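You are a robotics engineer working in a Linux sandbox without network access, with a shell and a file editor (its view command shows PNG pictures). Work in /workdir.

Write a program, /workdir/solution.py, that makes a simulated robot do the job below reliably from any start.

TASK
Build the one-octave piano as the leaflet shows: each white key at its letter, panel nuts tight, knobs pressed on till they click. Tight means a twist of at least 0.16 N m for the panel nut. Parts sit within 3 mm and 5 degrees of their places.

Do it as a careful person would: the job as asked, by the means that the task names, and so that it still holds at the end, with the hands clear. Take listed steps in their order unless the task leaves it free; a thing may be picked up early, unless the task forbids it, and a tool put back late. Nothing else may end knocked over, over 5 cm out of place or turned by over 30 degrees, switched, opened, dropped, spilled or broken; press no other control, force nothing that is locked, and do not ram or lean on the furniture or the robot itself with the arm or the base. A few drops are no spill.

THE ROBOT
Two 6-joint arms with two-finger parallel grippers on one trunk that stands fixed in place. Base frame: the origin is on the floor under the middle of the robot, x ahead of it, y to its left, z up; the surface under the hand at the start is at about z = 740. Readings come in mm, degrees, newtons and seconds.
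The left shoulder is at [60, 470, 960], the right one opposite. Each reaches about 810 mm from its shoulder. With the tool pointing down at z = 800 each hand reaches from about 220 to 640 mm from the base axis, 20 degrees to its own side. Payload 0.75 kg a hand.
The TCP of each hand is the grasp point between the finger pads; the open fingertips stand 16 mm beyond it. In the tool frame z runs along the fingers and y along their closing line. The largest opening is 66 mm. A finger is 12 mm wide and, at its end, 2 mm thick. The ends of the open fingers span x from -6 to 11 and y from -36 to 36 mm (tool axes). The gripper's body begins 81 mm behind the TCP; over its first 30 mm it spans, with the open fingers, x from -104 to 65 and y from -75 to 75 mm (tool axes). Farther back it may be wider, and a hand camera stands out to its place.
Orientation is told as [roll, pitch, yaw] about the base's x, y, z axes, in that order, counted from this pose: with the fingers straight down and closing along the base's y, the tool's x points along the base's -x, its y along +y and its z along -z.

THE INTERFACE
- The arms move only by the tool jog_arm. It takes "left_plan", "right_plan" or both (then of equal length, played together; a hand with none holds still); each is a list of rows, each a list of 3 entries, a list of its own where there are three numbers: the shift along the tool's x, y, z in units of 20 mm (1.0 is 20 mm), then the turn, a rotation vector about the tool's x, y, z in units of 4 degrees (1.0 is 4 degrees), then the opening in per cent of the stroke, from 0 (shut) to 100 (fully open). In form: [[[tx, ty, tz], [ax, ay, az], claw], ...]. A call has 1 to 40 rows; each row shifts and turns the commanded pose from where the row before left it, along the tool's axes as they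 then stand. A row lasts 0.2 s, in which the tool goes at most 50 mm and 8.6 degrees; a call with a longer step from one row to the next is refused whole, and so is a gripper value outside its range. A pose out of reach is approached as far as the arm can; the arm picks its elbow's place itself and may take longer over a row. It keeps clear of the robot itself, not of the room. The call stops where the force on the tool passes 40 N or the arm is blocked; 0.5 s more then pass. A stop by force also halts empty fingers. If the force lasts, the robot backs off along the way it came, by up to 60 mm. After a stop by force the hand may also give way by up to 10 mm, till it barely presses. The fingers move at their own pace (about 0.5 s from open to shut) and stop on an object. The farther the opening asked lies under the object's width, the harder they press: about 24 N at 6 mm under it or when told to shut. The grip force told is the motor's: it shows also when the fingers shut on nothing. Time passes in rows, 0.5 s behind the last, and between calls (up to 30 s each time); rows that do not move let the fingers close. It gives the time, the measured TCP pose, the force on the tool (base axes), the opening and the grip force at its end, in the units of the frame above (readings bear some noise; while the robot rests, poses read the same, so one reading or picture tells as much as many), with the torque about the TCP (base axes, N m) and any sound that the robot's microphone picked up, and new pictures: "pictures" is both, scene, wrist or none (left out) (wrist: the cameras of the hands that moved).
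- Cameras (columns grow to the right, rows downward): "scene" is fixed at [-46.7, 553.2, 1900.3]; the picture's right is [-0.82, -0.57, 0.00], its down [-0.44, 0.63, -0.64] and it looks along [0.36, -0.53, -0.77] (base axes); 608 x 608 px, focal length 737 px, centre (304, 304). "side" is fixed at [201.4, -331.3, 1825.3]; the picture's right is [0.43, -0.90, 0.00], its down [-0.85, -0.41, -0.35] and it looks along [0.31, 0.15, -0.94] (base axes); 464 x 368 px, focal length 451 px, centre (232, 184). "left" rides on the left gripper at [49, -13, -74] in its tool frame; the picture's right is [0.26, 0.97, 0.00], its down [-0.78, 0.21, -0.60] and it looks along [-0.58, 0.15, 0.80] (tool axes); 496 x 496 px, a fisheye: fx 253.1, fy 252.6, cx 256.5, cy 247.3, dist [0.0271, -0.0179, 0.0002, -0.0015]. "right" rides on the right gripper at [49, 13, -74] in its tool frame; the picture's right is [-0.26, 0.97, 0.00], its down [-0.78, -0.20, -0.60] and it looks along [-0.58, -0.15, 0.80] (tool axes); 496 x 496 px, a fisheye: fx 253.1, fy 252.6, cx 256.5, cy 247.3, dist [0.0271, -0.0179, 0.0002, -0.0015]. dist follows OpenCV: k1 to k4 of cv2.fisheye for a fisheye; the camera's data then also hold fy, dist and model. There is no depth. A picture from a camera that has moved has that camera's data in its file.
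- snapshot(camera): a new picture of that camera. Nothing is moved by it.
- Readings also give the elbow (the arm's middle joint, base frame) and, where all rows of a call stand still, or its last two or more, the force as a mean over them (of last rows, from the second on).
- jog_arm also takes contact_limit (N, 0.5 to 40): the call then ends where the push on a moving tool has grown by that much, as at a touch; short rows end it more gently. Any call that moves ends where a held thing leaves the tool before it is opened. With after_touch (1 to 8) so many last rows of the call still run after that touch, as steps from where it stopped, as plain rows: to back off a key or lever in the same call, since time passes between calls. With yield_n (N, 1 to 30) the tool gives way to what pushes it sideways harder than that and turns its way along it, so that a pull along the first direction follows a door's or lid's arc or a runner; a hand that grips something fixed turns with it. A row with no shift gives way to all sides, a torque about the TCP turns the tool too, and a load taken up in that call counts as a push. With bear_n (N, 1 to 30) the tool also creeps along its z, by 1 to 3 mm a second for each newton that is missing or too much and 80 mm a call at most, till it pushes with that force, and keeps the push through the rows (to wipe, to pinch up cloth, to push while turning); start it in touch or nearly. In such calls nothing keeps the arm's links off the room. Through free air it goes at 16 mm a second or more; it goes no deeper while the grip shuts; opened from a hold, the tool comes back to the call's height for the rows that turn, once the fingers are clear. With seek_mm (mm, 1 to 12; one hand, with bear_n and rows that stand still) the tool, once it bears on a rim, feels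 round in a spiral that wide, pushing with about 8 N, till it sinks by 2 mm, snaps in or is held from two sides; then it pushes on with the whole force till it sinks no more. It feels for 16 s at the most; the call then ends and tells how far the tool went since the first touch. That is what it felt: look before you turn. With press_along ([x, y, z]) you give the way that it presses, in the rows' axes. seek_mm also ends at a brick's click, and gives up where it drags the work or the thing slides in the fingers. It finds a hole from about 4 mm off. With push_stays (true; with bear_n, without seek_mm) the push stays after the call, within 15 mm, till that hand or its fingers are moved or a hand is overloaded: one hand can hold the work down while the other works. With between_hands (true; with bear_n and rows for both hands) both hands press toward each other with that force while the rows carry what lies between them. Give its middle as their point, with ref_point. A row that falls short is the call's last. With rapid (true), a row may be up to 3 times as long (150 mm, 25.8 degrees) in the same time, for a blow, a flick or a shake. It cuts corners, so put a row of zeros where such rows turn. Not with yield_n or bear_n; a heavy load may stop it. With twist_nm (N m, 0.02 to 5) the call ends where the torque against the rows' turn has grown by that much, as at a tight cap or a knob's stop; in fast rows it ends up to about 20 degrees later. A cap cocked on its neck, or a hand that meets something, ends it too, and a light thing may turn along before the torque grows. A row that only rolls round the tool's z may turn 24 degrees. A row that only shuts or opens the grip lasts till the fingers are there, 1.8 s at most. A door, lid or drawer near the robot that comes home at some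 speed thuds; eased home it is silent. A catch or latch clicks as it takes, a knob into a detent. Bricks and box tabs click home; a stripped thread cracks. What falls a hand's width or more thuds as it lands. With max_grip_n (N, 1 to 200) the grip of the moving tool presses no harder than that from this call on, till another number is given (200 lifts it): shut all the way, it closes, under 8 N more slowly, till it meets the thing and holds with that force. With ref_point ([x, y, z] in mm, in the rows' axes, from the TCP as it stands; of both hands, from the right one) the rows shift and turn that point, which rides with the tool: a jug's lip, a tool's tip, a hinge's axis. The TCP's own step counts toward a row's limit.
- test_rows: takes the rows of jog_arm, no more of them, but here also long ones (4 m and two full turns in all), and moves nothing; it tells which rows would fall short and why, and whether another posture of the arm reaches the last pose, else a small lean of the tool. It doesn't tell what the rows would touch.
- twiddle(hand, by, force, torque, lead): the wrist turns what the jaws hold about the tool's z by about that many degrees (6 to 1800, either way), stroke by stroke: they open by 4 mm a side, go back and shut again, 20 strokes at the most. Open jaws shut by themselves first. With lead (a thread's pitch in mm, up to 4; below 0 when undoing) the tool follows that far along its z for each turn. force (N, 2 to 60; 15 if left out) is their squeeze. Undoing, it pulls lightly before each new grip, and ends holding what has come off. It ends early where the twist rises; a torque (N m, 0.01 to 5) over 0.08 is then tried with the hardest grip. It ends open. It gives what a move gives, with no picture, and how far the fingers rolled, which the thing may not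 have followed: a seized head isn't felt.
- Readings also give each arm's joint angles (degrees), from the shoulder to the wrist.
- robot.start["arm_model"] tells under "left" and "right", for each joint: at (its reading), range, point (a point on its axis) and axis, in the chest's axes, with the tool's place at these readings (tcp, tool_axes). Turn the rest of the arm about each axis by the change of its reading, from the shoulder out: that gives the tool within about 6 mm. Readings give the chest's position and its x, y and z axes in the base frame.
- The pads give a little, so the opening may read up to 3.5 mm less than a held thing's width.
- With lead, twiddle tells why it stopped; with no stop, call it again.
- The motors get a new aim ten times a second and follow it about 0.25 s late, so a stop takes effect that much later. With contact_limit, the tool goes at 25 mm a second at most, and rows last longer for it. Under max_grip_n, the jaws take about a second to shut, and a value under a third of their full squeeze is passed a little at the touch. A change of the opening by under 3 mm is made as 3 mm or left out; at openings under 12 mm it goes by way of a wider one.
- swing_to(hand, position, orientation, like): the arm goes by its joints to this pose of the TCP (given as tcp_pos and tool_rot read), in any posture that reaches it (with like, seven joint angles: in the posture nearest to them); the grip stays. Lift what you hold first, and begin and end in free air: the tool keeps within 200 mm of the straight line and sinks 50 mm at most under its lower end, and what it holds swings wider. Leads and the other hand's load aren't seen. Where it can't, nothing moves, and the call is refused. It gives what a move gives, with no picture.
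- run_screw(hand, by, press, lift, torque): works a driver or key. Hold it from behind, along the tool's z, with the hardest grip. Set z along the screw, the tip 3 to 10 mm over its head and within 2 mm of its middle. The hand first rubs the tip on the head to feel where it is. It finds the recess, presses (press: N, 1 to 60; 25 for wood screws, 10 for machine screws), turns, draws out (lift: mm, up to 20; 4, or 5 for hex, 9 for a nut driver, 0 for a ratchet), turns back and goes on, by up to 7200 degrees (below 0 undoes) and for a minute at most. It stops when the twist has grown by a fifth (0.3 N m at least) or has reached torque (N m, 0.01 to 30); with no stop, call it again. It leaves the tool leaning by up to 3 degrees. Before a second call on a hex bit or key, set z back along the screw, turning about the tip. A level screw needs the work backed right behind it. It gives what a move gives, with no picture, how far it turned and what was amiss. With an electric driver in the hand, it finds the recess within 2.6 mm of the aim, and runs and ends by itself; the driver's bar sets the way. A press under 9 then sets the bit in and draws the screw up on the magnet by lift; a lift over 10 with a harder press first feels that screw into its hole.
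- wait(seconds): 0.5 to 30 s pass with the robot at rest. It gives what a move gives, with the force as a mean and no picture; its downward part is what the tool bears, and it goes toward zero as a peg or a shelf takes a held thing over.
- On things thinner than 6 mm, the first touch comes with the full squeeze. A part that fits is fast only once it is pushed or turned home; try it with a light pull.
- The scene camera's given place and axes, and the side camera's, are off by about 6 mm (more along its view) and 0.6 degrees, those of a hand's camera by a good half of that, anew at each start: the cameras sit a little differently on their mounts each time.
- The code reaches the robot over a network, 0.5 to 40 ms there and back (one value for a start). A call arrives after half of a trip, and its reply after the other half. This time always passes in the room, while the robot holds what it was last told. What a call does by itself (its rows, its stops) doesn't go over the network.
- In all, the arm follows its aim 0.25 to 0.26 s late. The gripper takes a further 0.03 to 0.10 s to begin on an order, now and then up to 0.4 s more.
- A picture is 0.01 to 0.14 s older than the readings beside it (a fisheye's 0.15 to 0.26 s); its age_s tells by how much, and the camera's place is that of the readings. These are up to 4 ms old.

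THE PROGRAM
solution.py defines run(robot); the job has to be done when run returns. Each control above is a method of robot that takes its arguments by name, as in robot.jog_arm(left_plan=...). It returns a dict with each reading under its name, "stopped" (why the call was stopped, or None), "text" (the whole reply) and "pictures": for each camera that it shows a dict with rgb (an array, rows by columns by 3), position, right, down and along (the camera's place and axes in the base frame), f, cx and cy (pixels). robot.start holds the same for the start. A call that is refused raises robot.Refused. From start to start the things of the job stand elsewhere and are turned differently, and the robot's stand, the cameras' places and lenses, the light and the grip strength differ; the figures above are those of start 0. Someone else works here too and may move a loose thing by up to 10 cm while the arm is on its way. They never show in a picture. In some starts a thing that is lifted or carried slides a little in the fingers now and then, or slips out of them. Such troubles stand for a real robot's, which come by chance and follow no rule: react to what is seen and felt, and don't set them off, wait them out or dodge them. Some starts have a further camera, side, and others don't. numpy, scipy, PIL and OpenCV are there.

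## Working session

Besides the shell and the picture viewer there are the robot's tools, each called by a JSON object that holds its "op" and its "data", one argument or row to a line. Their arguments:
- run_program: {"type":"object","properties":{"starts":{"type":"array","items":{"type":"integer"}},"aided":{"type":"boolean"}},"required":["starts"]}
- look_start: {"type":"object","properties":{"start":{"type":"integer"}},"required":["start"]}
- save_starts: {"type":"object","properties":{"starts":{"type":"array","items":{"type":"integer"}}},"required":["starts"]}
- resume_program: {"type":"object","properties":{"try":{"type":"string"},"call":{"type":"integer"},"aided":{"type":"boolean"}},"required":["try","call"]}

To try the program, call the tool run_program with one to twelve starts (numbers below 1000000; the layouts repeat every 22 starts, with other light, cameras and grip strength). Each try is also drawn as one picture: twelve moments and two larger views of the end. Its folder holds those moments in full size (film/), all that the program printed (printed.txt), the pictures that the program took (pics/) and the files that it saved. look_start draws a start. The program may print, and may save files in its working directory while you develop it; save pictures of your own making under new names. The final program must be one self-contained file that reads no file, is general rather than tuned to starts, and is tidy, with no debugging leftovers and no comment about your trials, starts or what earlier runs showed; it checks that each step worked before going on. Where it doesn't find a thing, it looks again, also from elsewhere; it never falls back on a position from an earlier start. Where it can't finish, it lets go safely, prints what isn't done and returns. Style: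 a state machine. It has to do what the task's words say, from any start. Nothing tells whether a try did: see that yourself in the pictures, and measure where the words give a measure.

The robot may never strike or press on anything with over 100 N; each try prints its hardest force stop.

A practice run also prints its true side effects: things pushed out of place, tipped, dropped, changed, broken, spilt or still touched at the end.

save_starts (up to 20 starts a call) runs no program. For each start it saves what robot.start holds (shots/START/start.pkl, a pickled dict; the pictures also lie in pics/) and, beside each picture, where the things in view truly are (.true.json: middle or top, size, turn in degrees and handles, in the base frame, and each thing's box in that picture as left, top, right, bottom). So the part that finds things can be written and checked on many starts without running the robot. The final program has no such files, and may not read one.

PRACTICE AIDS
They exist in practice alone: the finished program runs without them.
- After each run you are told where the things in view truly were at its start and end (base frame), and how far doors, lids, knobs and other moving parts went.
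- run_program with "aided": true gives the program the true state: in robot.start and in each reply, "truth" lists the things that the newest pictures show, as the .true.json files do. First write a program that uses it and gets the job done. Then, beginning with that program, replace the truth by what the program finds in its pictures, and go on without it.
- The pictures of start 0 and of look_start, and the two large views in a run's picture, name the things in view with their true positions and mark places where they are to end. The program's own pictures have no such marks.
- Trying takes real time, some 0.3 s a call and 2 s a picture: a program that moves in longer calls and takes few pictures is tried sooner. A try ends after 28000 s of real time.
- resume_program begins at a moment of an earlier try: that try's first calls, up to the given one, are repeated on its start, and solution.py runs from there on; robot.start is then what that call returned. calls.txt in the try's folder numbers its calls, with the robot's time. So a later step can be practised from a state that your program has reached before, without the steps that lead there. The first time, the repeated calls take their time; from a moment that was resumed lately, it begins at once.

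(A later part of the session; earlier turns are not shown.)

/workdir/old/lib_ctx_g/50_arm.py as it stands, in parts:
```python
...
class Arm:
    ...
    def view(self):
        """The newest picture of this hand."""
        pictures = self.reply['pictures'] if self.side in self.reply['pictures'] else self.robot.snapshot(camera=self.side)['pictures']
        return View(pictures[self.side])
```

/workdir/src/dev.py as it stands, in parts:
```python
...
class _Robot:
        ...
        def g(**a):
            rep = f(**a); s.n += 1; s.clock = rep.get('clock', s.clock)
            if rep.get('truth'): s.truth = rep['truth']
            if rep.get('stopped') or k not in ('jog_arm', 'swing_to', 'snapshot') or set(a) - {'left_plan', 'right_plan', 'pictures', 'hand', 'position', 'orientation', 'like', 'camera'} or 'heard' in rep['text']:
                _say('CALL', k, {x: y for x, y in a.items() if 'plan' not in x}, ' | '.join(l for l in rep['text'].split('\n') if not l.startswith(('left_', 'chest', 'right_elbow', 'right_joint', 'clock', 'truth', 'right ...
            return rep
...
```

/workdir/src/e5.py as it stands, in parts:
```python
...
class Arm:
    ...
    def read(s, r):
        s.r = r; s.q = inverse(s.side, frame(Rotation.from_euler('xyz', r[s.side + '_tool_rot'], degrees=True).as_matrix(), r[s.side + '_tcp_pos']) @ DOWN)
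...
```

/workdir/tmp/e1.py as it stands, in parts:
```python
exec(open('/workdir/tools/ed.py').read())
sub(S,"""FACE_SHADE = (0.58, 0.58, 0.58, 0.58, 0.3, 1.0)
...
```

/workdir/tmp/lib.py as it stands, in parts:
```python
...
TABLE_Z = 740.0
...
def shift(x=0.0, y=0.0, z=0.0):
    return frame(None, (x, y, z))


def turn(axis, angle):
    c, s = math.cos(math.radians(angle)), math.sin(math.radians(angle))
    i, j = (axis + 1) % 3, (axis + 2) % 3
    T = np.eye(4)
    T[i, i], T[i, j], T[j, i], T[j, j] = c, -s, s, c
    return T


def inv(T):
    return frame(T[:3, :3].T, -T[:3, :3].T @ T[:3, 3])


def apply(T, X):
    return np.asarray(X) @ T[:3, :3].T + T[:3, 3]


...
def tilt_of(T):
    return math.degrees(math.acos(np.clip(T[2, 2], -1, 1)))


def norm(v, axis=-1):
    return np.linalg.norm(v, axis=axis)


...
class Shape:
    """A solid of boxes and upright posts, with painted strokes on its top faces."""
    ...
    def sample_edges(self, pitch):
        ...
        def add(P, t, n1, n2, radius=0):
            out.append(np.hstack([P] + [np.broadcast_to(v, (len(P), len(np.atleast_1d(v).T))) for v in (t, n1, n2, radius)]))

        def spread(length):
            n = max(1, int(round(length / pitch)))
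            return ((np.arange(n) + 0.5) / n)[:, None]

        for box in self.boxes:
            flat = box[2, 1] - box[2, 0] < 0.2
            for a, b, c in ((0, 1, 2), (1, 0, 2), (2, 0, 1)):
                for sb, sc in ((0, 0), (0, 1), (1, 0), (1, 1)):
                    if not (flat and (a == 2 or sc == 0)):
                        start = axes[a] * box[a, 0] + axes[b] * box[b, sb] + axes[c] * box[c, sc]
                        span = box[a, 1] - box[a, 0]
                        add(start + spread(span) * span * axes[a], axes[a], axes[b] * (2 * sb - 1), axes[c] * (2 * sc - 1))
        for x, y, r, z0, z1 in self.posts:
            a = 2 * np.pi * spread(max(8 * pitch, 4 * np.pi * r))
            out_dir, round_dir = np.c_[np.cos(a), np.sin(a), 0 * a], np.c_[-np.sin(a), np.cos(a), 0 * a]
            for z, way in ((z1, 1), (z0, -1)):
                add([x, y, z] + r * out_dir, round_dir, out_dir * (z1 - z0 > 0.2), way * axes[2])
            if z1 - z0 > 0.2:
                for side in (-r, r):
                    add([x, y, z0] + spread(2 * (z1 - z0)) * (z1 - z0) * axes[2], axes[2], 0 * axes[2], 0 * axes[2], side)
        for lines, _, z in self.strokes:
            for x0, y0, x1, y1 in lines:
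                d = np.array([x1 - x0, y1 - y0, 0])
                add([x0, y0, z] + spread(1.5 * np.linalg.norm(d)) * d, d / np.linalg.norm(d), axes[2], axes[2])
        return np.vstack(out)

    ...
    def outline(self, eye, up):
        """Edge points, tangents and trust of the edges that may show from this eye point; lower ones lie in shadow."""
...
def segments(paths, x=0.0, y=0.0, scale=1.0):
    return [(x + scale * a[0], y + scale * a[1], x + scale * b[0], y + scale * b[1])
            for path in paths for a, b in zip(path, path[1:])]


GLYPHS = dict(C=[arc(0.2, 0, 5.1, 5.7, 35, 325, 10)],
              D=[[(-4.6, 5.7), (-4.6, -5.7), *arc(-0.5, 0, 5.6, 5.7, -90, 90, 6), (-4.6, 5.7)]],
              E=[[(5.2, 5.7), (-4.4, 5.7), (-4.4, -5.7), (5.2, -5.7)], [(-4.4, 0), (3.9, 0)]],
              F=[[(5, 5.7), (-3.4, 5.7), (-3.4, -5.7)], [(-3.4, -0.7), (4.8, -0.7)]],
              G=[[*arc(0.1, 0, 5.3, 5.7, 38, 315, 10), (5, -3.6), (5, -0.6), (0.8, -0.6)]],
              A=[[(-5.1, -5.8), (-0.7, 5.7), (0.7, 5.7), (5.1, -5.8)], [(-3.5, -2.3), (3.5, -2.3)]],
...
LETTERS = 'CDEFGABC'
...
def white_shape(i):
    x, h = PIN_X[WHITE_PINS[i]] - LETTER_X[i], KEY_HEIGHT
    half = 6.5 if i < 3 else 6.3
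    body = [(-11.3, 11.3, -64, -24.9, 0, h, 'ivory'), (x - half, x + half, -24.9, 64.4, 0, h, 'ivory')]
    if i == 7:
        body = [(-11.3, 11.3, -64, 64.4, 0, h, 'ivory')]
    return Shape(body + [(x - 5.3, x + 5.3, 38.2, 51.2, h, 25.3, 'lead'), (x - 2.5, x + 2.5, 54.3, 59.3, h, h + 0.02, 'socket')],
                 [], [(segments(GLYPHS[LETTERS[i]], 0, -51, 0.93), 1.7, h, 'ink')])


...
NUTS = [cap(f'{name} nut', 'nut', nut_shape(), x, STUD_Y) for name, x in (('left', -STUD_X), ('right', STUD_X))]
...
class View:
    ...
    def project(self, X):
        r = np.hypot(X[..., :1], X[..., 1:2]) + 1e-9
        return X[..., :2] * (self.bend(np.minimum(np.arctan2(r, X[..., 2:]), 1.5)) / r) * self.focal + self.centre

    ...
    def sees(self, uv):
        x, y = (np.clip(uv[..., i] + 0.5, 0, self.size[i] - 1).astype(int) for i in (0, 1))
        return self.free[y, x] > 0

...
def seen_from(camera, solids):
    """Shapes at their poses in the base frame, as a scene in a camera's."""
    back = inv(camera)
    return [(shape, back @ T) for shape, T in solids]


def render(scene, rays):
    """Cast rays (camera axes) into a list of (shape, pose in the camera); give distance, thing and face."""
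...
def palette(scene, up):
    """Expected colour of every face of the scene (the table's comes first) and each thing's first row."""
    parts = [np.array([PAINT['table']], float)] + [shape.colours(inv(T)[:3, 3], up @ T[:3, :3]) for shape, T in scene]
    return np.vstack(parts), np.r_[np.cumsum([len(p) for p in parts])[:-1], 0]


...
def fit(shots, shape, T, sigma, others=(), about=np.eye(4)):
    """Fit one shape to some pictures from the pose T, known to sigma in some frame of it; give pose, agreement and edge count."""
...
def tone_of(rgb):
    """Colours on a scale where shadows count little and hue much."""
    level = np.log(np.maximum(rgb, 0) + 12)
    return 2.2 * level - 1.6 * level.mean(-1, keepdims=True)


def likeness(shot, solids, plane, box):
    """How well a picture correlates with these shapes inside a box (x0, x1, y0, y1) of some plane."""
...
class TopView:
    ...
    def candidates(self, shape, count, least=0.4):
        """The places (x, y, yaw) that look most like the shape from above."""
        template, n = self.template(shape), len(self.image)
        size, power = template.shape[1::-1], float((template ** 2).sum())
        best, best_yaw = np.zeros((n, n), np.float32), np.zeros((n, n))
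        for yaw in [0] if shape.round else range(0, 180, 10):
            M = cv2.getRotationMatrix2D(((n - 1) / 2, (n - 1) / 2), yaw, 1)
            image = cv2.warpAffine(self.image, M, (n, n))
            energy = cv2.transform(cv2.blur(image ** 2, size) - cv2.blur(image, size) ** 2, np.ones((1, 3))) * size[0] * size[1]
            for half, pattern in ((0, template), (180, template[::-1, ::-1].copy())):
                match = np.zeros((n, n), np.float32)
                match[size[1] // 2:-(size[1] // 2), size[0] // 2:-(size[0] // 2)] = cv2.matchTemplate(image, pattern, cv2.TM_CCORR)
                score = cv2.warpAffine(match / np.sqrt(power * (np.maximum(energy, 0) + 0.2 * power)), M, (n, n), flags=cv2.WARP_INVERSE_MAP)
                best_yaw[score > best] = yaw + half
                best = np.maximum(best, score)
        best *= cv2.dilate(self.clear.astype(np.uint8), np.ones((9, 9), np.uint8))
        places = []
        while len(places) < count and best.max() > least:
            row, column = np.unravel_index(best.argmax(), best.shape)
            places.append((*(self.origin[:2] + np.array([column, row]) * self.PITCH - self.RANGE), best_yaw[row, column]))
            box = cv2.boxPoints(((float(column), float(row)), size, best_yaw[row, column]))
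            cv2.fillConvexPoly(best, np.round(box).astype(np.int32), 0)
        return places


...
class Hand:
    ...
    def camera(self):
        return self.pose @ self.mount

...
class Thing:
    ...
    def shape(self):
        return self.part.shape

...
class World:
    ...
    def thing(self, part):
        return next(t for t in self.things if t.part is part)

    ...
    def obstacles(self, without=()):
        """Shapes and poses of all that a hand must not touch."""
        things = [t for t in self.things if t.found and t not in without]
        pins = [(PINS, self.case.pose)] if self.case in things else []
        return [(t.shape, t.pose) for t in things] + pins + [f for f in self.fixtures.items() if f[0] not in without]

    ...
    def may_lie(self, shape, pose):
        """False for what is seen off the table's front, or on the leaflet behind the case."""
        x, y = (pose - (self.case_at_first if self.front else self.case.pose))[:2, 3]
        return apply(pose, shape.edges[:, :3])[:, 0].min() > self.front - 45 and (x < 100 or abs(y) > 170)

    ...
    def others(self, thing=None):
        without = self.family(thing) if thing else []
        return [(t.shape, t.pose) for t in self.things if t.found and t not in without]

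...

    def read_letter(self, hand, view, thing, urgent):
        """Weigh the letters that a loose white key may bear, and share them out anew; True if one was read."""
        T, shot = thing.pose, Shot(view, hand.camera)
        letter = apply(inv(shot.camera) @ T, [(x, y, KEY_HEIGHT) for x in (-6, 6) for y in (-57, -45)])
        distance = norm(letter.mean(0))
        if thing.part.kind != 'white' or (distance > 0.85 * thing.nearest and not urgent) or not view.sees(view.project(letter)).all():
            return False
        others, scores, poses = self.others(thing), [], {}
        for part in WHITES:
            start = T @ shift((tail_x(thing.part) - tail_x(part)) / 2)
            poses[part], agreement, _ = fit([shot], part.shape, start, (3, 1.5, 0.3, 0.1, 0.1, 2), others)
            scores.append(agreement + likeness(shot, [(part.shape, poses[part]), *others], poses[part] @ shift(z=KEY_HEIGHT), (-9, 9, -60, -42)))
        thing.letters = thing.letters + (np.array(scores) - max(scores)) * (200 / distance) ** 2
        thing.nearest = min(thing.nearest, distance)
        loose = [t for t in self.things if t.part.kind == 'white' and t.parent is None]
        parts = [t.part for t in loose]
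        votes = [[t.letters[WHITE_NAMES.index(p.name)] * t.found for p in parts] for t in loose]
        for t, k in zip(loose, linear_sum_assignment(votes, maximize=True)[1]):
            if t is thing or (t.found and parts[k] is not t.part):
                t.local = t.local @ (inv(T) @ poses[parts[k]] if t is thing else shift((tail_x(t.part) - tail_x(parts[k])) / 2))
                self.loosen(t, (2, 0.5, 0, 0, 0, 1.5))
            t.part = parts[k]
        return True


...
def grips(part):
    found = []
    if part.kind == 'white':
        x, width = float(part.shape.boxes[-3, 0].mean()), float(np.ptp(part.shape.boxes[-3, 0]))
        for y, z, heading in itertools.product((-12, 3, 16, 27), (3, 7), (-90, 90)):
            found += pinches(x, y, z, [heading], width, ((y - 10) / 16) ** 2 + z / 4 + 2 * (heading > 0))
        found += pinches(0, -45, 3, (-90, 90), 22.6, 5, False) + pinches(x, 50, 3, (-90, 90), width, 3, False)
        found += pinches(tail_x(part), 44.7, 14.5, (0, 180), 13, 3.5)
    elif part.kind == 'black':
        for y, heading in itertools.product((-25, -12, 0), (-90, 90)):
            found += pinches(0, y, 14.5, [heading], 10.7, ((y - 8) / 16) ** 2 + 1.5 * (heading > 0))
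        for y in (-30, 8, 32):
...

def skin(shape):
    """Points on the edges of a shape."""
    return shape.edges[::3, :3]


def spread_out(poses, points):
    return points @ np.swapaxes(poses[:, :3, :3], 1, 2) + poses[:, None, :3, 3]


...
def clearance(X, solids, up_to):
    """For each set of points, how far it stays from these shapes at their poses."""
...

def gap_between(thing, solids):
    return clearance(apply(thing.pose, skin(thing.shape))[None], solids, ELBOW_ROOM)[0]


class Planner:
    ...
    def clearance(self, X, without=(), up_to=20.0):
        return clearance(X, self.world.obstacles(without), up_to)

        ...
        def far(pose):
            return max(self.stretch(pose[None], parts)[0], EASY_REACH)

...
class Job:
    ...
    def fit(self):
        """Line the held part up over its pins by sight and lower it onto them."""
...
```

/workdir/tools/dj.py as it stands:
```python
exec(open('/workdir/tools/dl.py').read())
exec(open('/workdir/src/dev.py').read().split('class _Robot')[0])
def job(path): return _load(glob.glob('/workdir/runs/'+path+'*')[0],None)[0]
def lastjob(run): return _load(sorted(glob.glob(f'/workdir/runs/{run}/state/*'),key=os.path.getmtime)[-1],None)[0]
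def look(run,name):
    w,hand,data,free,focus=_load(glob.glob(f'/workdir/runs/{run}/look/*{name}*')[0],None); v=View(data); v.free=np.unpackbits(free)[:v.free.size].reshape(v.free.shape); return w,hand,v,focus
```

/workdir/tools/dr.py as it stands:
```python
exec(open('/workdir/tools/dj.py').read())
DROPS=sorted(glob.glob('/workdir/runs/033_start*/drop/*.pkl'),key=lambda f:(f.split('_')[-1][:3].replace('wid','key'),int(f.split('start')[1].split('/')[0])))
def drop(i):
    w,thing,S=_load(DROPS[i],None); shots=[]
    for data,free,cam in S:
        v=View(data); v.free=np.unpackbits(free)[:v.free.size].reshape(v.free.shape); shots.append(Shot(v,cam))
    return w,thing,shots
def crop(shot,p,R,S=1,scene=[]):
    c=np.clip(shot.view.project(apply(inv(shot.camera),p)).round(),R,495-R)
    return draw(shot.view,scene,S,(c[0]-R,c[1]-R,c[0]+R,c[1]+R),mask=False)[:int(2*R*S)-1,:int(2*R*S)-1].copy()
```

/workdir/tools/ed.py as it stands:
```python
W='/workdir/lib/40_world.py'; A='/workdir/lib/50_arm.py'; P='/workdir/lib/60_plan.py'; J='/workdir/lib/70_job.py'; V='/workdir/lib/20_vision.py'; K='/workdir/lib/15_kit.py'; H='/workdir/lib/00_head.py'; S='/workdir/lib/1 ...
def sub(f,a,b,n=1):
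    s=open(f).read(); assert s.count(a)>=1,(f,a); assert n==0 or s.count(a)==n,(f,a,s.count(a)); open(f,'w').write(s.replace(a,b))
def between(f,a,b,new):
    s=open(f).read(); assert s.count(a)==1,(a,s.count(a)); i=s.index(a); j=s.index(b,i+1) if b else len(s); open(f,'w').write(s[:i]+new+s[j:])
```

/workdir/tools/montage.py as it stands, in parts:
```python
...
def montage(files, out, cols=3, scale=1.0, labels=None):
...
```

View /workdir/tmp/a.png

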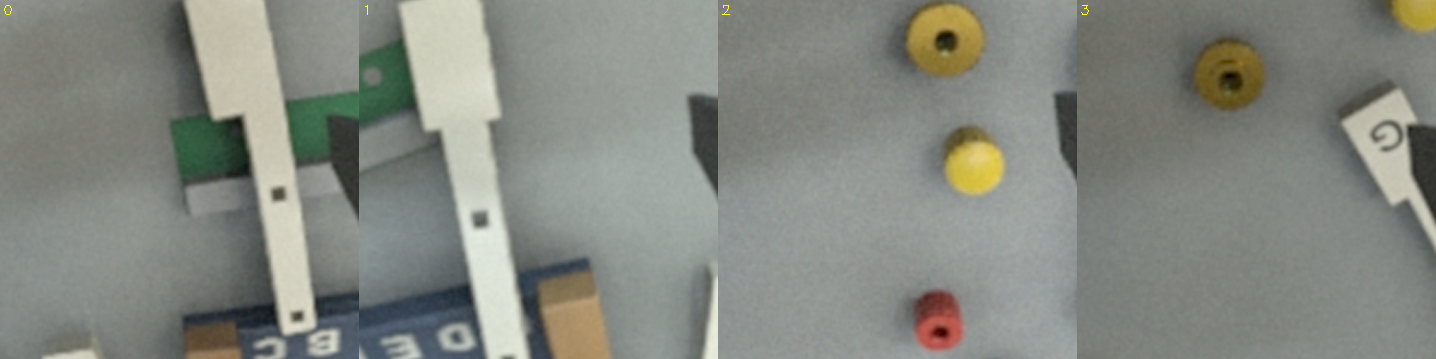

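```bash
cd /workdir; cat > tmp/e2.py <<'E'
exec(open('/workdir/tools/ed.py').read())
sub(K,"""    return Shape(body + [(x - 5.3, x + 5.3, 38.2, 51.2, h, 25.3, 'lead'), (x - 2.5, x + 2.5, 54.3, 59.3, h, h + 0.02, 'socket')],
                 [], [(segments(GLYPHS[LETTERS[i]], 0, -51, 0.93), 1.7, h, 'ink')])""","""    sockets = [(x - 2.5, x + 2.5, y - 2.5, y + 2.5, z, z + 0.02, 'socket') for y, z in ((56.8, h), (56.8, -0.02), (5.8, -0.02))]
    return Shape([*body, *sockets, (x - 5.3, x + 5.3, 38.2, 51.2, h, 25.3, 'lead')], [], [(segments(GLYPHS[LETTERS[i]], 0, -51, 0.93), 1.7, h, 'ink')])""")
sub(S,"                    if not (flat and (a == 2 or sc == 0)):","                    if not (flat and (a == 2 or sc == (box[2, 0] < 0))):")
sub(S,"""            for z, way in ((z1, 1), (z0, -1)):
                add([x, y, z] + r * out_dir, round_dir, out_dir * (z1 - z0 > 0.2), way * axes[2])
""","""            for z, way in ((z1, 1), (z0, -1)):
                if z1 - z0 > 0.2 or way * z0 > 0:
                    add([x, y, z] + r * out_dir, round_dir, out_dir, way * axes[2])
""")
sub(P,"x, width = float(part.shape.boxes[-3, 0].mean()), float(np.ptp(part.shape.boxes[-3, 0]))","x, width = float(part.shape.boxes[-5, 0].mean()), float(np.ptp(part.shape.boxes[-5, 0]))")
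# move the general helpers up
s=open(P).read()
i=s.index('def skin(shape):'); j=s.index('def gap_between(')
blk=s[i:j]; open(P,'w').write(s[:i]+s[j:])
open(S,'a').write(blk)
open(V,'a').write('''class Stray:
    """Where a picture shows a paint that the known things do not account for."""

    def __init__(self, shot, solids, paint):
        self.view, self.camera = shot
        uv, scene = np.indices(self.view.size[::-1] // 2)[::-1].transpose(1, 2, 0) * 2.0, seen_from(self.camera, solids)
        self.rays = self.view.rays(uv)
        self.far, thing, face = (v.reshape(uv.shape[:2]) for v in render(scene, self.rays.reshape(-1, 3)))
        colours, first = palette(scene, self.view.up)
        expected, free = tone_of(cv2.GaussianBlur(colours[first[thing] + face], (0, 0), 0.8)), self.view.sees(uv)
        error, gap = tone_of(self.view.colours(uv, 1.0)) - expected, tone_of(0.9 * paint) - expected
        error -= np.median(error[free], 0)
        for _ in range(2):
            usual = free * (norm(error) < 0.2) + 1e-3
            error -= cv2.blur(error * usual[..., None], (41, 41)) / cv2.blur(usual, (41, 41))[..., None]
        self.vote = free * (norm(error) - norm(error - gap)) / (norm(gap) + 0.15)

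    def seeds(self, rng):
        """Points over the table that lie behind such paint."""
        rays = rng.permutation(self.rays[self.vote > 0.2])[:1500] @ self.camera[:3, :3].T
        heights = TABLE_Z + np.arange(8, 75, 7) - self.camera[2, 3]
        return (self.camera[:3, 3] + (rays / np.minimum(rays[:, 2:], -0.3))[:, None] * heights[:, None]).reshape(-1, 3)

    def votes(self, X):
        """What the picture says for a solid of that paint at each point."""
        X = apply(inv(self.camera), X)
        column, row = np.moveaxis(np.clip(self.view.project(X) / 2 + 0.5, 0, len(self.vote) - 1).astype(int), -1, 0)
        return np.where(self.far[row, column] > norm(X), self.vote[row, column], -0.2)


def stray_places(shots, solids, shape, count):
    """Frames, with y along its length, where the pictures show the core of a shape that is not among the solids."""
    strays, rng, half = [Stray(shot, solids, shape.paints[0]) for shot in shots], np.random.default_rng(0), (shape.hi - shape.lo) / 2
    half = np.full(3, 4.5) if shape.round else np.r_[[3.5, half[1] - 2] if half[1] > half[0] else half[:2] - 3, min(half[2], 3.5)]
    core = rng.uniform(-half, half, (70, 3))

    def best(V, n):
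        poses = np.tile(np.eye(4), (len(V), 1, 1))
        poses[:, :3, :3], poses[:, :3, 3] = Rotation.from_euler('yxz', V[:, 3:], degrees=True).as_matrix(), V[:, :3]
        merit = sum(stray.votes(spread_out(poses, core)) for stray in strays).mean(1) - np.maximum(TABLE_Z + 3 - V[:, 2], 0)
        k = np.argsort(-merit)[:n]
        return V[k], poses[k[0]], merit[k[0]]

    seeds, places = np.vstack([stray.seeds(rng) for stray in strays]), []
    seeds = seeds[np.argsort(-sum(stray.votes(seeds[:, None] + 0.7 * core[:8].clip(-4, 4)) for stray in strays).mean(1))]
    while len(seeds) and len(places) < 3 * count:
        near = seeds[norm(seeds - seeds[0]) < shape.radius][:60]
        V = np.c_[np.repeat(near, 12, 0), rng.uniform(-180, 180, (12 * len(near), 1)) * (0, 0, 1)]
        for size in np.geomspace(3, 0.5, 7):
            V = best(V, 50)[0]
            noise = size * rng.normal(size=(700, 6)) * np.r_[[1 + shape.radius / 25] * 2, 1.5, 2 * (half[0] > 5), 2, 3]
            V = np.vstack([V, np.repeat(V, 14, 0) + noise * np.repeat([1, not shape.round], 3)])
        _, pose, merit = best(V, 1)
        places.append((merit, pose))
        seeds = seeds[1:][norm(seeds[1:, :2] - pose[:2, 3]) > shape.radius + 5]
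    return [(merit, pose) for merit, pose in sorted(places, key=lambda p: -p[0])[:count]]


''')
E
python tmp/e2.py; cat > tmp/a.py <<'E'
exec(open('/workdir/tools/dr.py').read())
ims=[]
for i in range(len(DROPS)):
    w,t,sh=drop(i); t0=time.process_time()
    pl=stray_places(sh,w.others(t),t.shape,2)
    print(i,t.part.name,'%.1fs'%(time.process_time()-t0),' | '.join('%.2f %s'%(m,(T[:3,3]-(*t.pose[:2,3],740)).round()) for m,T in pl))
E
python tmp/a.py
```

```text
0 black key 4 0.8s 1.89 [ 3. -8.  4.] | 1.85 [  3. 209.  27.]
1 black key 4 0.9s 1.52 [-0. -0.  5.] | 0.93 [-154.    0.    5.]
2 black key 2 0.8s 1.93 [1. 6. 3.] | 0.93 [-237.   30.    5.]
3 black key 1 0.8s 1.64 [  9. -15.   6.] | 1.19 [ 34. 344.  24.]
4 black key 2 0.9s 1.77 [23. 17.  4.] | 1.43 [-147.   16.    8.]
5 black key 3 0.8s 1.84 [8. 1. 5.] | 1.62 [-26. 244.  26.]
6 black key 4 0.8s 1.54 [10. -9.  3.] | 0.46 [267. 162.  10.]
7 black key 2 0.9s 1.61 [ 15. -15.   5.] | 1.53 [  5. -14.  14.]
8 black key 4 0.9s 1.87 [-10. -12.  14.] | 0.77 [-169.  -66.    5.]
9 black key 2 0.8s 1.59 [-12.  10.   6.] | 0.70 [263. 225.   6.]
10 black key 3 0.8s 1.52 [ -9. -26.  10.] | 1.48 [-18. -28.  11.]
11 black key 2 0.8s 1.79 [17.  3.  3.] | 0.84 [-288.   31.    5.]
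12 green knob 0.8s 1.61 [57. 36.  6.] | 1.11 [-18. 251.   5.]
13 green knob 0.8s 1.29 [  4. -13.  14.] | 0.94 [-19. 251.   3.]
14 green knob 0.8s 1.30 [ -3. -35.   7.] | 0.83 [-66. 222.   6.]
15 green knob 0.8s 1.43 [40. 76.  5.] | 0.86 [  8. 297.   3.]
16 key A 0.8s 1.62 [-3.  1.  9.] | 0.73 [-184.  542.   20.]
17 key C 0.9s 1.69 [-4. 15. 13.] | 1.40 [209. -77.  22.]
18 key D 0.9s 1.64 [-7. 14. 10.] | 1.23 [175.  55.  22.]
19 wide key C 0.9s 1.87 [ 7. 18. 23.] | 1.41 [ 173. -174.   52.]
20 key C 0.9s 2.10 [165.  78.  22.] | 1.93 [192.  83.   8.]
21 key F 0.9s 1.66 [-11. -33.  13.] | 1.52 [ 6. 21. 13.]
22 key B 0.8s 1.97 [ 3. 33. 19.] | 1.38 [ 254. -142.   51.]
23 key E 0.8s 2.04 [ -4. -33.  15.] | 0.71 [-115.  447.   68.]
24 key A 0.8s 1.71 [ 1. 14. 11.] | 0.90 [159. 173.  70.]
25 key F 0.9s 1.89 [-1.  3. 37.] | 1.58 [149.  47.  39.]
26 key G 0.9s 1.91 [ 8. 10. 15.] | 0.95 [193.  88.  76.]
27 key D 0.9s 1.57 [-25.   5.  13.] | 1.28 [ 369. -155.   20.]
28 key D 0.9s 1.64 [-4. -9. 11.] | 0.86 [ 98. -15.  40.]
29 wide key C 0.9s 1.53 [-16.  40.  41.] | 0.72 [257.  20.  21.]
30 key E 0.8s 1.64 [-26.  20.  13.] | 1.38 [169. -83.  17.]
31 key F 0.9s 1.80 [-9. 22. 42.] | 1.24 [143. -59.   4.]
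32 key A 0.8s 1.40 [22.  1.  7.] | 0.97 [  1. -86.  46.]
33 key C 0.8s 1.65 [-18.  19.  17.] | 1.31 [162. 128.  27.]
34 key B 0.8s 2.07 [10. 21. 21.] | 0.71 [268.  55.  42.]
35 key D 0.9s 2.00 [ -7. -19.  29.] | 1.55 [207. 108.  55.]
36 key C 0.8s 1.62 [-8.  7.  8.] | 1.58 [178.  83.  16.]
37 key A 0.8s 2.03 [-9. 20. 17.] | 0.95 [196. 201.  90.]
38 left nut 0.7s 2.24 [-1.  3. 22.] | 0.39 [ 88. -65.  15.]Traceback (most recent call last):
  File "/workdir/tmp/a.py", line 5, in <module>
    pl=stray_places(sh,w.others(t),t.shape,2)
  File "/workdir/tmp/lib.py", line 765, in stray_places
    V = np.vstack([V, np.repeat(V, 14, 0) + noise * np.repeat([1, not shape.round], 3)])
                      ~~~~~~~~~~~~~~~~~~~~^~~~~~~~~~~~~~~~~~~~~~~~~~~~~~~~~~~~~~~~~~~~
ValueError: operands could not be broadcast together with shapes (168,6) (700,6) 
```

```bash
cd /workdir; cat > tmp/e3.py <<'E'
exec(open('/workdir/tools/ed.py').read())
sub(V,"""        rays = rng.permutation(self.rays[self.vote > 0.2])[:1500] @ self.camera[:3, :3].T
        heights = TABLE_Z + np.arange(8, 75, 7) - self.camera[2, 3]
        return (self.camera[:3, 3] + (rays / np.minimum(rays[:, 2:], -0.3))[:, None] * heights[:, None]).reshape(-1, 3)""",
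"""        rays = self.rays[self.vote > 0.2] @ self.camera[:3, :3].T
        rays, heights = rng.permutation(rays[rays[:, 2] < -0.65])[:1500], TABLE_Z + np.arange(8, 75, 7) - self.camera[2, 3]
        return (self.camera[:3, 3] + (rays / rays[:, 2:])[:, None] * heights[:, None]).reshape(-1, 3)""")
sub(V,"""            V = best(V, 50)[0]
            noise = size * rng.normal(size=(700, 6)) * np.r_[[1 + shape.radius / 25] * 2, 1.5, 2 * (half[0] > 5), 2, 3]
            V = np.vstack([V, np.repeat(V, 14, 0) + noise * np.repeat([1, not shape.round], 3)])
""","""            V = best(V, 50)[0]
            V = np.vstack([V, np.repeat(V, 14, 0) + size * steps * rng.normal(size=(14 * len(V), 6))])
""")
sub(V,"""    core = rng.uniform(-half, half, (70, 3))
""","""    core = rng.uniform(-half, half, (70, 3))
    steps = np.r_[[1 + shape.radius / 25] * 2, 1.5, np.multiply((2 * (half[0] > 5), 2, 3), not shape.round)]
""")
sub(V,"""    return [(merit, pose) for merit, pose in sorted(places, key=lambda p: -p[0])[:count]]""","""    return sorted(places, key=lambda p: -p[0])""")
sub(V,"len(places) < 3 * count","len(places) < count")
sub(W,"    def read_letter(self",'''    def locate(self, shots, thing):
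        """Find a fallen part in some pictures, however it lies; True if that worked."""
        shape, others, found = thing.shape, self.others(thing), []
        core, half = shift(*shape.middle * (1, 1, 1 if shape.round else 0.6)), (shape.hi - shape.lo) / 2
        yaws, rolls = ((0, 180), range(0, 360, 45) if half[1] > half[0] else [0])
        attitudes = [(0, 0), (0, 180), *itertools.product(range(0, 360, 45), (45, 90))] if shape.round else itertools.product(yaws, rolls)
        attitudes, box = [turn(2, yaw) @ turn(1, roll) for yaw, roll in attitudes], np.outer((math.hypot(half[0], half[2]) + 5, half[1] + 7), (-1, 1)).ravel()
        sigma = (2.5, 2.5, 2.5, 14, 14, 0.1) if shape.round else (3, 4, 3, 3, 14, 3) if half[1] > half[0] else (4, 4, 4, 8, 3, 3)
        places = [(merit - norm((place - thing.pose)[:2, 3]) / 300, place) for merit, place in stray_places(shots, others, shape, 6)]
        for merit, place in sorted((p for p in places if self.may_lie(NUTS[0].shape, p[1])), key=lambda p: -p[0])[:2]:
            for attitude in attitudes:
                T, agreement, edges = fit(shots, shape, place @ attitude @ inv(core), sigma, others, core)
                X = apply(T, shape.edges[:, :3])
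                gap = min(clearance(X[None], self.obstacles([thing]), 20.0)[0], X[:, 2].min() - TABLE_Z)
                alike = np.mean([likeness(shot, [(shape, T), *others], place, box) for shot in shots])
                found.append((agreement + alike - abs(gap) / 20, agreement, edges, alike, gap, merit, T))
        return sorted(found, key=lambda f: -f[0])

    def read_letter(self''')
E
python tmp/e3.py; cat > tools/lo.py <<'E'
exec(open('/workdir/tools/dr.py').read())
import multiprocessing as mp
def one(i):
    w,t,sh=drop(i); t0=time.process_time()
    F=w.locate(sh,t)
    if not F: return i,'none',None
    f=F[0]; T=f[-1]; alt=next((g for g in F if norm(g[-1][:3,2]-T[:3,2])>0.6 or (not t.shape.round and norm(g[-1][:3,1]-T[:3,1])>0.6) or norm((g[-1]-T)[:3,3])>25),None)
    s='%d %s %.0fs sc %.2f ag %.2f/%d lk %.2f gap %.1f merit %.1f tilt %.0f z %.0f d %.0f'%(i,t.part.name[:9],time.process_time()-t0,*f[:6],tilt_of(T),apply(T,t.shape.middle)[2]-740,norm((T-t.pose)[:2,3]))
    if alt: s+=' | alt %.2f (%.2f %.2f %.1f) tilt %.0f'%(alt[0],alt[1],alt[3],alt[4],tilt_of(alt[-1]))
    return i,s,T
ids=[int(a) for a in sys.argv[1:]] or range(len(DROPS))
with mp.Pool(2) as p: R=p.map(one,ids,1)
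for r in R: print(r[1])
old=pickle.load(open('/workdir/tmp/lo.pkl','rb')) if os.path.exists('/workdir/tmp/lo.pkl') else {}
old.update({r[0]:r[2] for r in R}); pickle.dump(old,open('/workdir/tmp/lo.pkl','wb'))
E
cat > tools/lv.py <<'E'
exec(open('/workdir/tools/dr.py').read())
L=pickle.load(open('/workdir/tmp/lo.pkl','rb')); ims=[]; views=eval(os.environ.get('VIEWS','[1]')); N=int(os.environ.get('N',8))
def wire(im,shot,shape,T,c,R,S):
    P_,_,_=shape.outline(apply(inv(T),shot.camera[:3,3]),T[2,:3]); X=apply(inv(shot.camera)@T,P_)
    far=render([(shape,inv(shot.camera)@T)],X/norm(X)[:,None])[0]
    for uv in shot.view.project(X[far>norm(X)-1.5]): cv2.circle(im,tuple(int(round(v*8)) for v in (uv+.5-c+R)*S-.5),5,(255,0,255),-1,cv2.LINE_AA,3)
for i in [int(a) for a in sys.argv[1:]] or range(len(DROPS)):
    w,t,sh=drop(i); T=L.get(i)
    for k in views:
        p=apply(T,t.shape.middle) if T is not None else np.r_[t.pose[:2,3],750]; R=28 if t.shape.round else 70 if t.part.kind=='black' else 92; S=(1500//N)/2/R
        im=crop(sh[k],p,R,S); c=np.clip(sh[k].view.project(apply(inv(sh[k].camera),p)).round(),R,495-R)
        if T is not None: wire(im,sh[k],t.shape,T,c,R,S)
        cv2.putText(im,'   %d'%i,(12,12),0,0.45,(0,255,255),1); ims.append(cv2.resize(im,(1500//N-1,)*2))
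montage(ims,'/workdir/tmp/a.png',N)
E
python tools/lo.py && python tools/lv.py
```

```text
0 black key 3s sc 1.58 ag 0.79/231 lk 0.84 gap -1.1 merit 1.8 tilt 88 z 6 d 3 | alt 0.96 (0.44 0.63 -2.2) tilt 87
1 black key 4s sc 1.62 ag 0.77/237 lk 0.86 gap -0.2 merit 1.5 tilt 89 z 6 d 7 | alt 0.98 (0.40 0.71 -2.6) tilt 49
2 black key 3s sc 1.51 ag 0.68/252 lk 0.85 gap -0.5 merit 1.9 tilt 91 z 6 d 3 | alt 1.04 (0.43 0.65 -0.6) tilt 90
3 black key 3s sc 1.43 ag 0.68/228 lk 0.82 gap -1.4 merit 1.6 tilt 89 z 6 d 9 | alt 0.83 (0.37 0.65 -3.9) tilt 80
4 black key 3s sc -0.37 ag 0.19/229 lk 0.54 gap -22.0 merit 1.5 tilt 86 z 4 d 17 | alt -0.41 (0.19 0.53 -22.6) tilt 90
5 black key 3s sc 0.69 ag 0.35/285 lk 0.79 gap -8.9 merit 1.8 tilt 124 z 7 d 11 | alt 0.62 (0.46 0.75 -11.8) tilt 171
6 black key 3s sc 1.28 ag 0.79/192 lk 0.62 gap -2.7 merit 1.5 tilt 88 z 5 d 8 | alt 0.70 (0.45 0.46 -4.3) tilt 88
7 black key 4s sc 0.48 ag 0.19/298 lk 0.61 gap -6.3 merit 1.6 tilt 88 z 16 d 24 | alt 0.41 (0.18 0.52 -5.9) tilt 61
8 black key 4s sc 1.30 ag 0.43/229 lk 0.88 gap -0.0 merit 1.8 tilt 83 z 14 d 13 | alt 1.10 (0.34 0.78 -0.4) tilt 3
9 black key 3s sc 1.60 ag 0.73/238 lk 0.90 gap 0.7 merit 1.5 tilt 90 z 7 d 11 | alt 0.96 (0.29 0.81 -2.8) tilt 81
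10 black key 3s sc 1.36 ag 0.65/257 lk 0.73 gap -0.5 merit 1.4 tilt 93 z 18 d 23 | alt 0.93 (0.36 0.58 -0.1) tilt 92
11 black key 3s sc 1.66 ag 0.73/252 lk 0.93 gap 0.1 merit 1.7 tilt 91 z 6 d 13 | alt 1.17 (0.43 0.75 -0.1) tilt 90
12 green kno 3s sc 1.78 ag 0.89/81 lk 0.92 gap -0.5 merit 1.4 tilt 88 z 9 d 69 | alt 1.63 (0.72 0.92 -0.2) tilt 88
13 green kno 3s sc 1.46 ag 0.61/77 lk 0.87 gap 0.5 merit 1.3 tilt 4 z 9 d 13 | alt 1.28 (0.42 0.85 0.0) tilt 93
14 green kno 2s sc 1.68 ag 0.76/102 lk 0.92 gap -0.0 merit 1.2 tilt 91 z 9 d 25 | alt 1.62 (0.72 0.91 -0.4) tilt 87
15 green kno 3s sc 1.57 ag 0.73/91 lk 0.90 gap -1.2 merit 1.1 tilt 89 z 8 d 91 | alt 1.51 (0.64 0.90 -0.6) tilt 88
16 key A 3s sc 1.69 ag 0.90/288 lk 0.81 gap -0.5 merit 1.6 tilt 0 z 12 d 4 | alt 0.78 (0.40 0.52 -2.7) tilt 40
17 key C 4s sc 1.51 ag 0.83/313 lk 0.73 gap -1.1 merit 1.6 tilt 0 z 13 d 10 | alt 0.85 (0.47 0.52 -2.9) tilt 40
18 key D 4s sc 1.63 ag 0.89/323 lk 0.77 gap -0.5 merit 1.6 tilt 0 z 12 d 16 | alt 0.77 (0.76 0.67 -13.2) tilt 180
19 wide key  4s sc 1.67 ag 0.85/260 lk 0.82 gap 0.0 merit 1.8 tilt 91 z 12 d 14 | alt 1.37 (0.56 0.81 -0.1) tilt 98
20 key C 4s sc 1.64 ag 0.86/294 lk 0.78 gap 0.1 merit 1.6 tilt 0 z 13 d 4 | alt 0.88 (0.44 0.55 -2.3) tilt 41
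21 key F 4s sc 1.56 ag 0.77/308 lk 0.78 gap -0.0 merit 1.5 tilt 1 z 13 d 46 | alt 0.88 (0.42 0.49 -0.6) tilt 91
22 key B 4s sc 1.71 ag 0.90/270 lk 0.82 gap 0.0 merit 1.9 tilt 175 z 9 d 26 | alt 1.28 (0.54 0.75 0.3) tilt 91
23 key E 4s sc 1.67 ag 0.84/291 lk 0.84 gap 0.2 merit 1.9 tilt 89 z 12 d 27 | alt 1.15 (0.57 0.75 -3.4) tilt 93
24 key A 4s sc 1.64 ag 0.88/334 lk 0.79 gap -0.5 merit 1.7 tilt 0 z 12 d 16 | alt 0.74 (0.40 0.49 -3.1) tilt 43
25 key F 6s sc 1.72 ag 0.87/348 lk 0.87 gap 0.4 merit 1.9 tilt 46 z 35 d 1 | alt 1.29 (0.55 0.78 -0.7) tilt 136
26 key G 5s sc 1.63 ag 0.89/270 lk 0.75 gap -0.0 merit 1.9 tilt 90 z 11 d 4 | alt 1.26 (0.60 0.70 -0.9) tilt 90
27 key D 4s sc 1.66 ag 0.90/324 lk 0.79 gap -0.5 merit 1.4 tilt 0 z 12 d 11 | alt 0.86 (0.33 0.66 -2.7) tilt 92
28 key D 4s sc 1.63 ag 0.87/335 lk 0.79 gap -0.5 merit 1.6 tilt 0 z 12 d 7 | alt 0.85 (0.42 0.60 -3.4) tilt 42
29 wide key  5s sc 1.13 ag 0.71/293 lk 0.43 gap 0.1 merit 1.2 tilt 111 z 28 d 34 | alt 0.87 (0.45 0.49 1.6) tilt 88
30 key E 3s sc 1.59 ag 0.84/353 lk 0.75 gap -0.2 merit 1.6 tilt 0 z 13 d 29 | alt 0.79 (0.43 0.46 -1.9) tilt 39
31 key F 6s sc 1.75 ag 0.92/347 lk 0.84 gap -0.2 merit 1.7 tilt 116 z 30 d 14 | alt 1.22 (0.50 0.78 -1.3) tilt 103
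32 key A 3s sc 0.48 ag 0.39/236 lk 0.66 gap -11.3 merit 1.3 tilt 11 z 13 d 11 | alt 0.29 (0.33 0.68 -14.3) tilt 170
33 key C 4s sc 0.84 ag 0.32/299 lk 0.52 gap -0.1 merit 1.5 tilt 0 z 13 d 33 | alt 0.79 (0.24 0.60 -1.1) tilt 89
34 key B 4s sc 1.39 ag 0.86/282 lk 0.53 gap -0.0 merit 2.0 tilt 92 z 9 d 17 | alt 0.85 (0.49 0.43 -1.3) tilt 174
35 key D 5s sc 1.69 ag 0.89/321 lk 0.83 gap -0.5 merit 1.9 tilt 165 z 18 d 22 | alt 1.38 (0.66 0.77 1.0) tilt 15
36 key C 4s sc 0.64 ag 0.35/306 lk 0.48 gap -3.9 merit 1.5 tilt 91 z 11 d 29 | alt 0.61 (0.32 0.31 -0.4) tilt 0
37 key A 4s sc 1.57 ag 0.79/344 lk 0.79 gap -0.4 merit 2.0 tilt 91 z 10 d 16 | alt 1.38 (0.69 0.78 -1.7) tilt 86
38 left nut 3s sc 1.77 ag 0.86/134 lk 0.91 gap -0.1 merit 2.2 tilt 2 z 19 d 2 | alt 1.53 (0.70 0.91 1.6) tilt 175
39 left nut 3s sc 1.59 ag 0.75/156 lk 0.87 gap -0.7 merit 1.8 tilt 178 z 6 d 40 | alt 1.40 (0.64 0.87 -2.2) tilt 7
40 left nut 3s sc 1.79 ag 0.87/134 lk 0.93 gap -0.3 merit 2.2 tilt 2 z 7 d 3 | alt 1.59 (0.73 0.92 1.3) tilt 176
41 left nut 3s sc 1.74 ag 0.84/131 lk 0.91 gap -0.2 merit 2.1 tilt 3 z 7 d 2 | alt 1.54 (0.72 0.90 1.8) tilt 176
42 left nut 3s sc 1.63 ag 0.78/156 lk 0.89 gap -0.9 merit 1.9 tilt 178 z 6 d 40 | alt 1.39 (0.68 0.89 -3.8) tilt 3
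43 left nut 3s sc 1.79 ag 0.89/136 lk 0.92 gap 0.4 merit 2.1 tilt 2 z 7 d 6 | alt 1.60 (0.75 0.91 1.3) tilt 174
44 left nut 3s sc 1.56 ag 0.78/140 lk 0.82 gap -0.8 merit 1.7 tilt 180 z 6 d 48 | alt 1.37 (0.73 0.83 -3.7) tilt 4
45 left nut 3s sc 1.78 ag 0.88/135 lk 0.92 gap 0.3 merit 2.2 tilt 3 z 7 d 4 | alt 1.60 (0.76 0.92 1.6) tilt 176
46 left nut 3s sc 0.79 ag 0.47/93 lk 0.58 gap -5.2 merit -0.5 tilt 155 z 15 d 110 | alt 0.77 (0.38 0.49 2.1) tilt 7
47 left nut 4s sc 1.74 ag 0.81/141 lk 0.92 gap 0.0 merit 2.2 tilt 1 z 19 d 4 | alt 1.58 (0.68 0.92 0.4) tilt 173
48 left nut 3s sc 1.79 ag 0.88/132 lk 0.92 gap -0.1 merit 2.1 tilt 3 z 7 d 1 | alt 1.53 (0.72 0.92 2.1) tilt 177
49 left nut 3s sc 1.70 ag 0.84/145 lk 0.91 gap -0.9 merit 2.4 tilt 179 z 6 d 35 | alt 1.43 (0.68 0.91 -3.2) tilt 4
50 red knob 3s sc 1.65 ag 0.73/99 lk 0.95 gap 0.4 merit 1.6 tilt 90 z 10 d 12 | alt 1.59 (0.65 0.94 0.2) tilt 86
51 red knob 3s sc 1.77 ag 0.85/74 lk 0.94 gap 0.3 merit 1.8 tilt 3 z 9 d 3 | alt 1.39 (0.51 0.92 -0.9) tilt 90
52 red knob 2s sc 1.34 ag 0.76/64 lk 0.61 gap 0.4 merit 1.4 tilt 15 z 11 d 60 | alt 1.33 (0.77 0.58 0.3) tilt 175
53 yellow kn 3s sc 1.65 ag 0.74/71 lk 0.94 gap 0.4 merit 2.3 tilt 4 z 9 d 2 | alt 1.30 (0.42 0.91 -0.6) tilt 89
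54 yellow kn 2s sc 1.73 ag 0.81/72 lk 0.95 gap 0.4 merit 2.2 tilt 3 z 9 d 2 | alt 1.33 (0.50 0.91 -1.6) tilt 94
55 yellow kn 2s sc 0.83 ag 0.59/44 lk 0.31 gap 1.5 merit 1.1 tilt 40 z 14 d 115 | alt 0.79 (0.53 0.30 0.9) tilt 50
```

View /workdir/tmp/a.png

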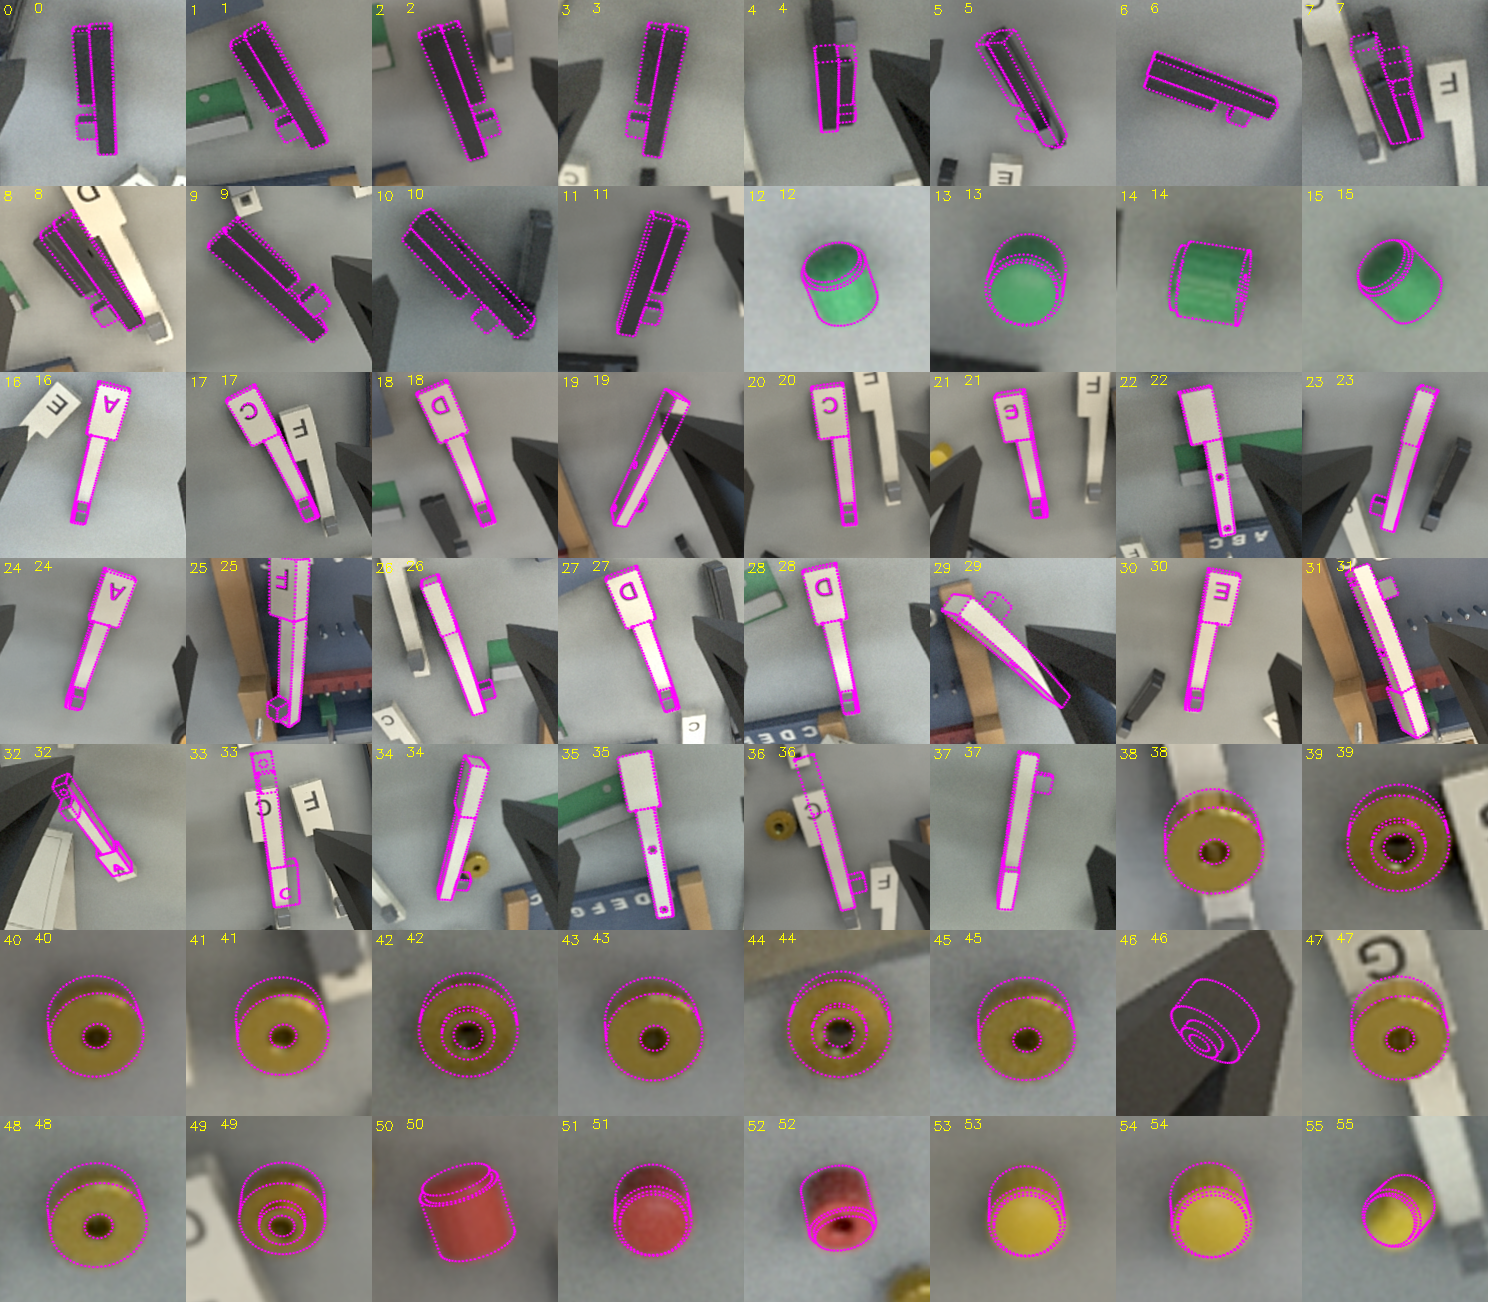

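```bash
cd /workdir; VIEWS=[0,1,2] N=9 python tools/lv.py 4 5 7 32 33 36 52 55 8
```

```text
(no output)
```

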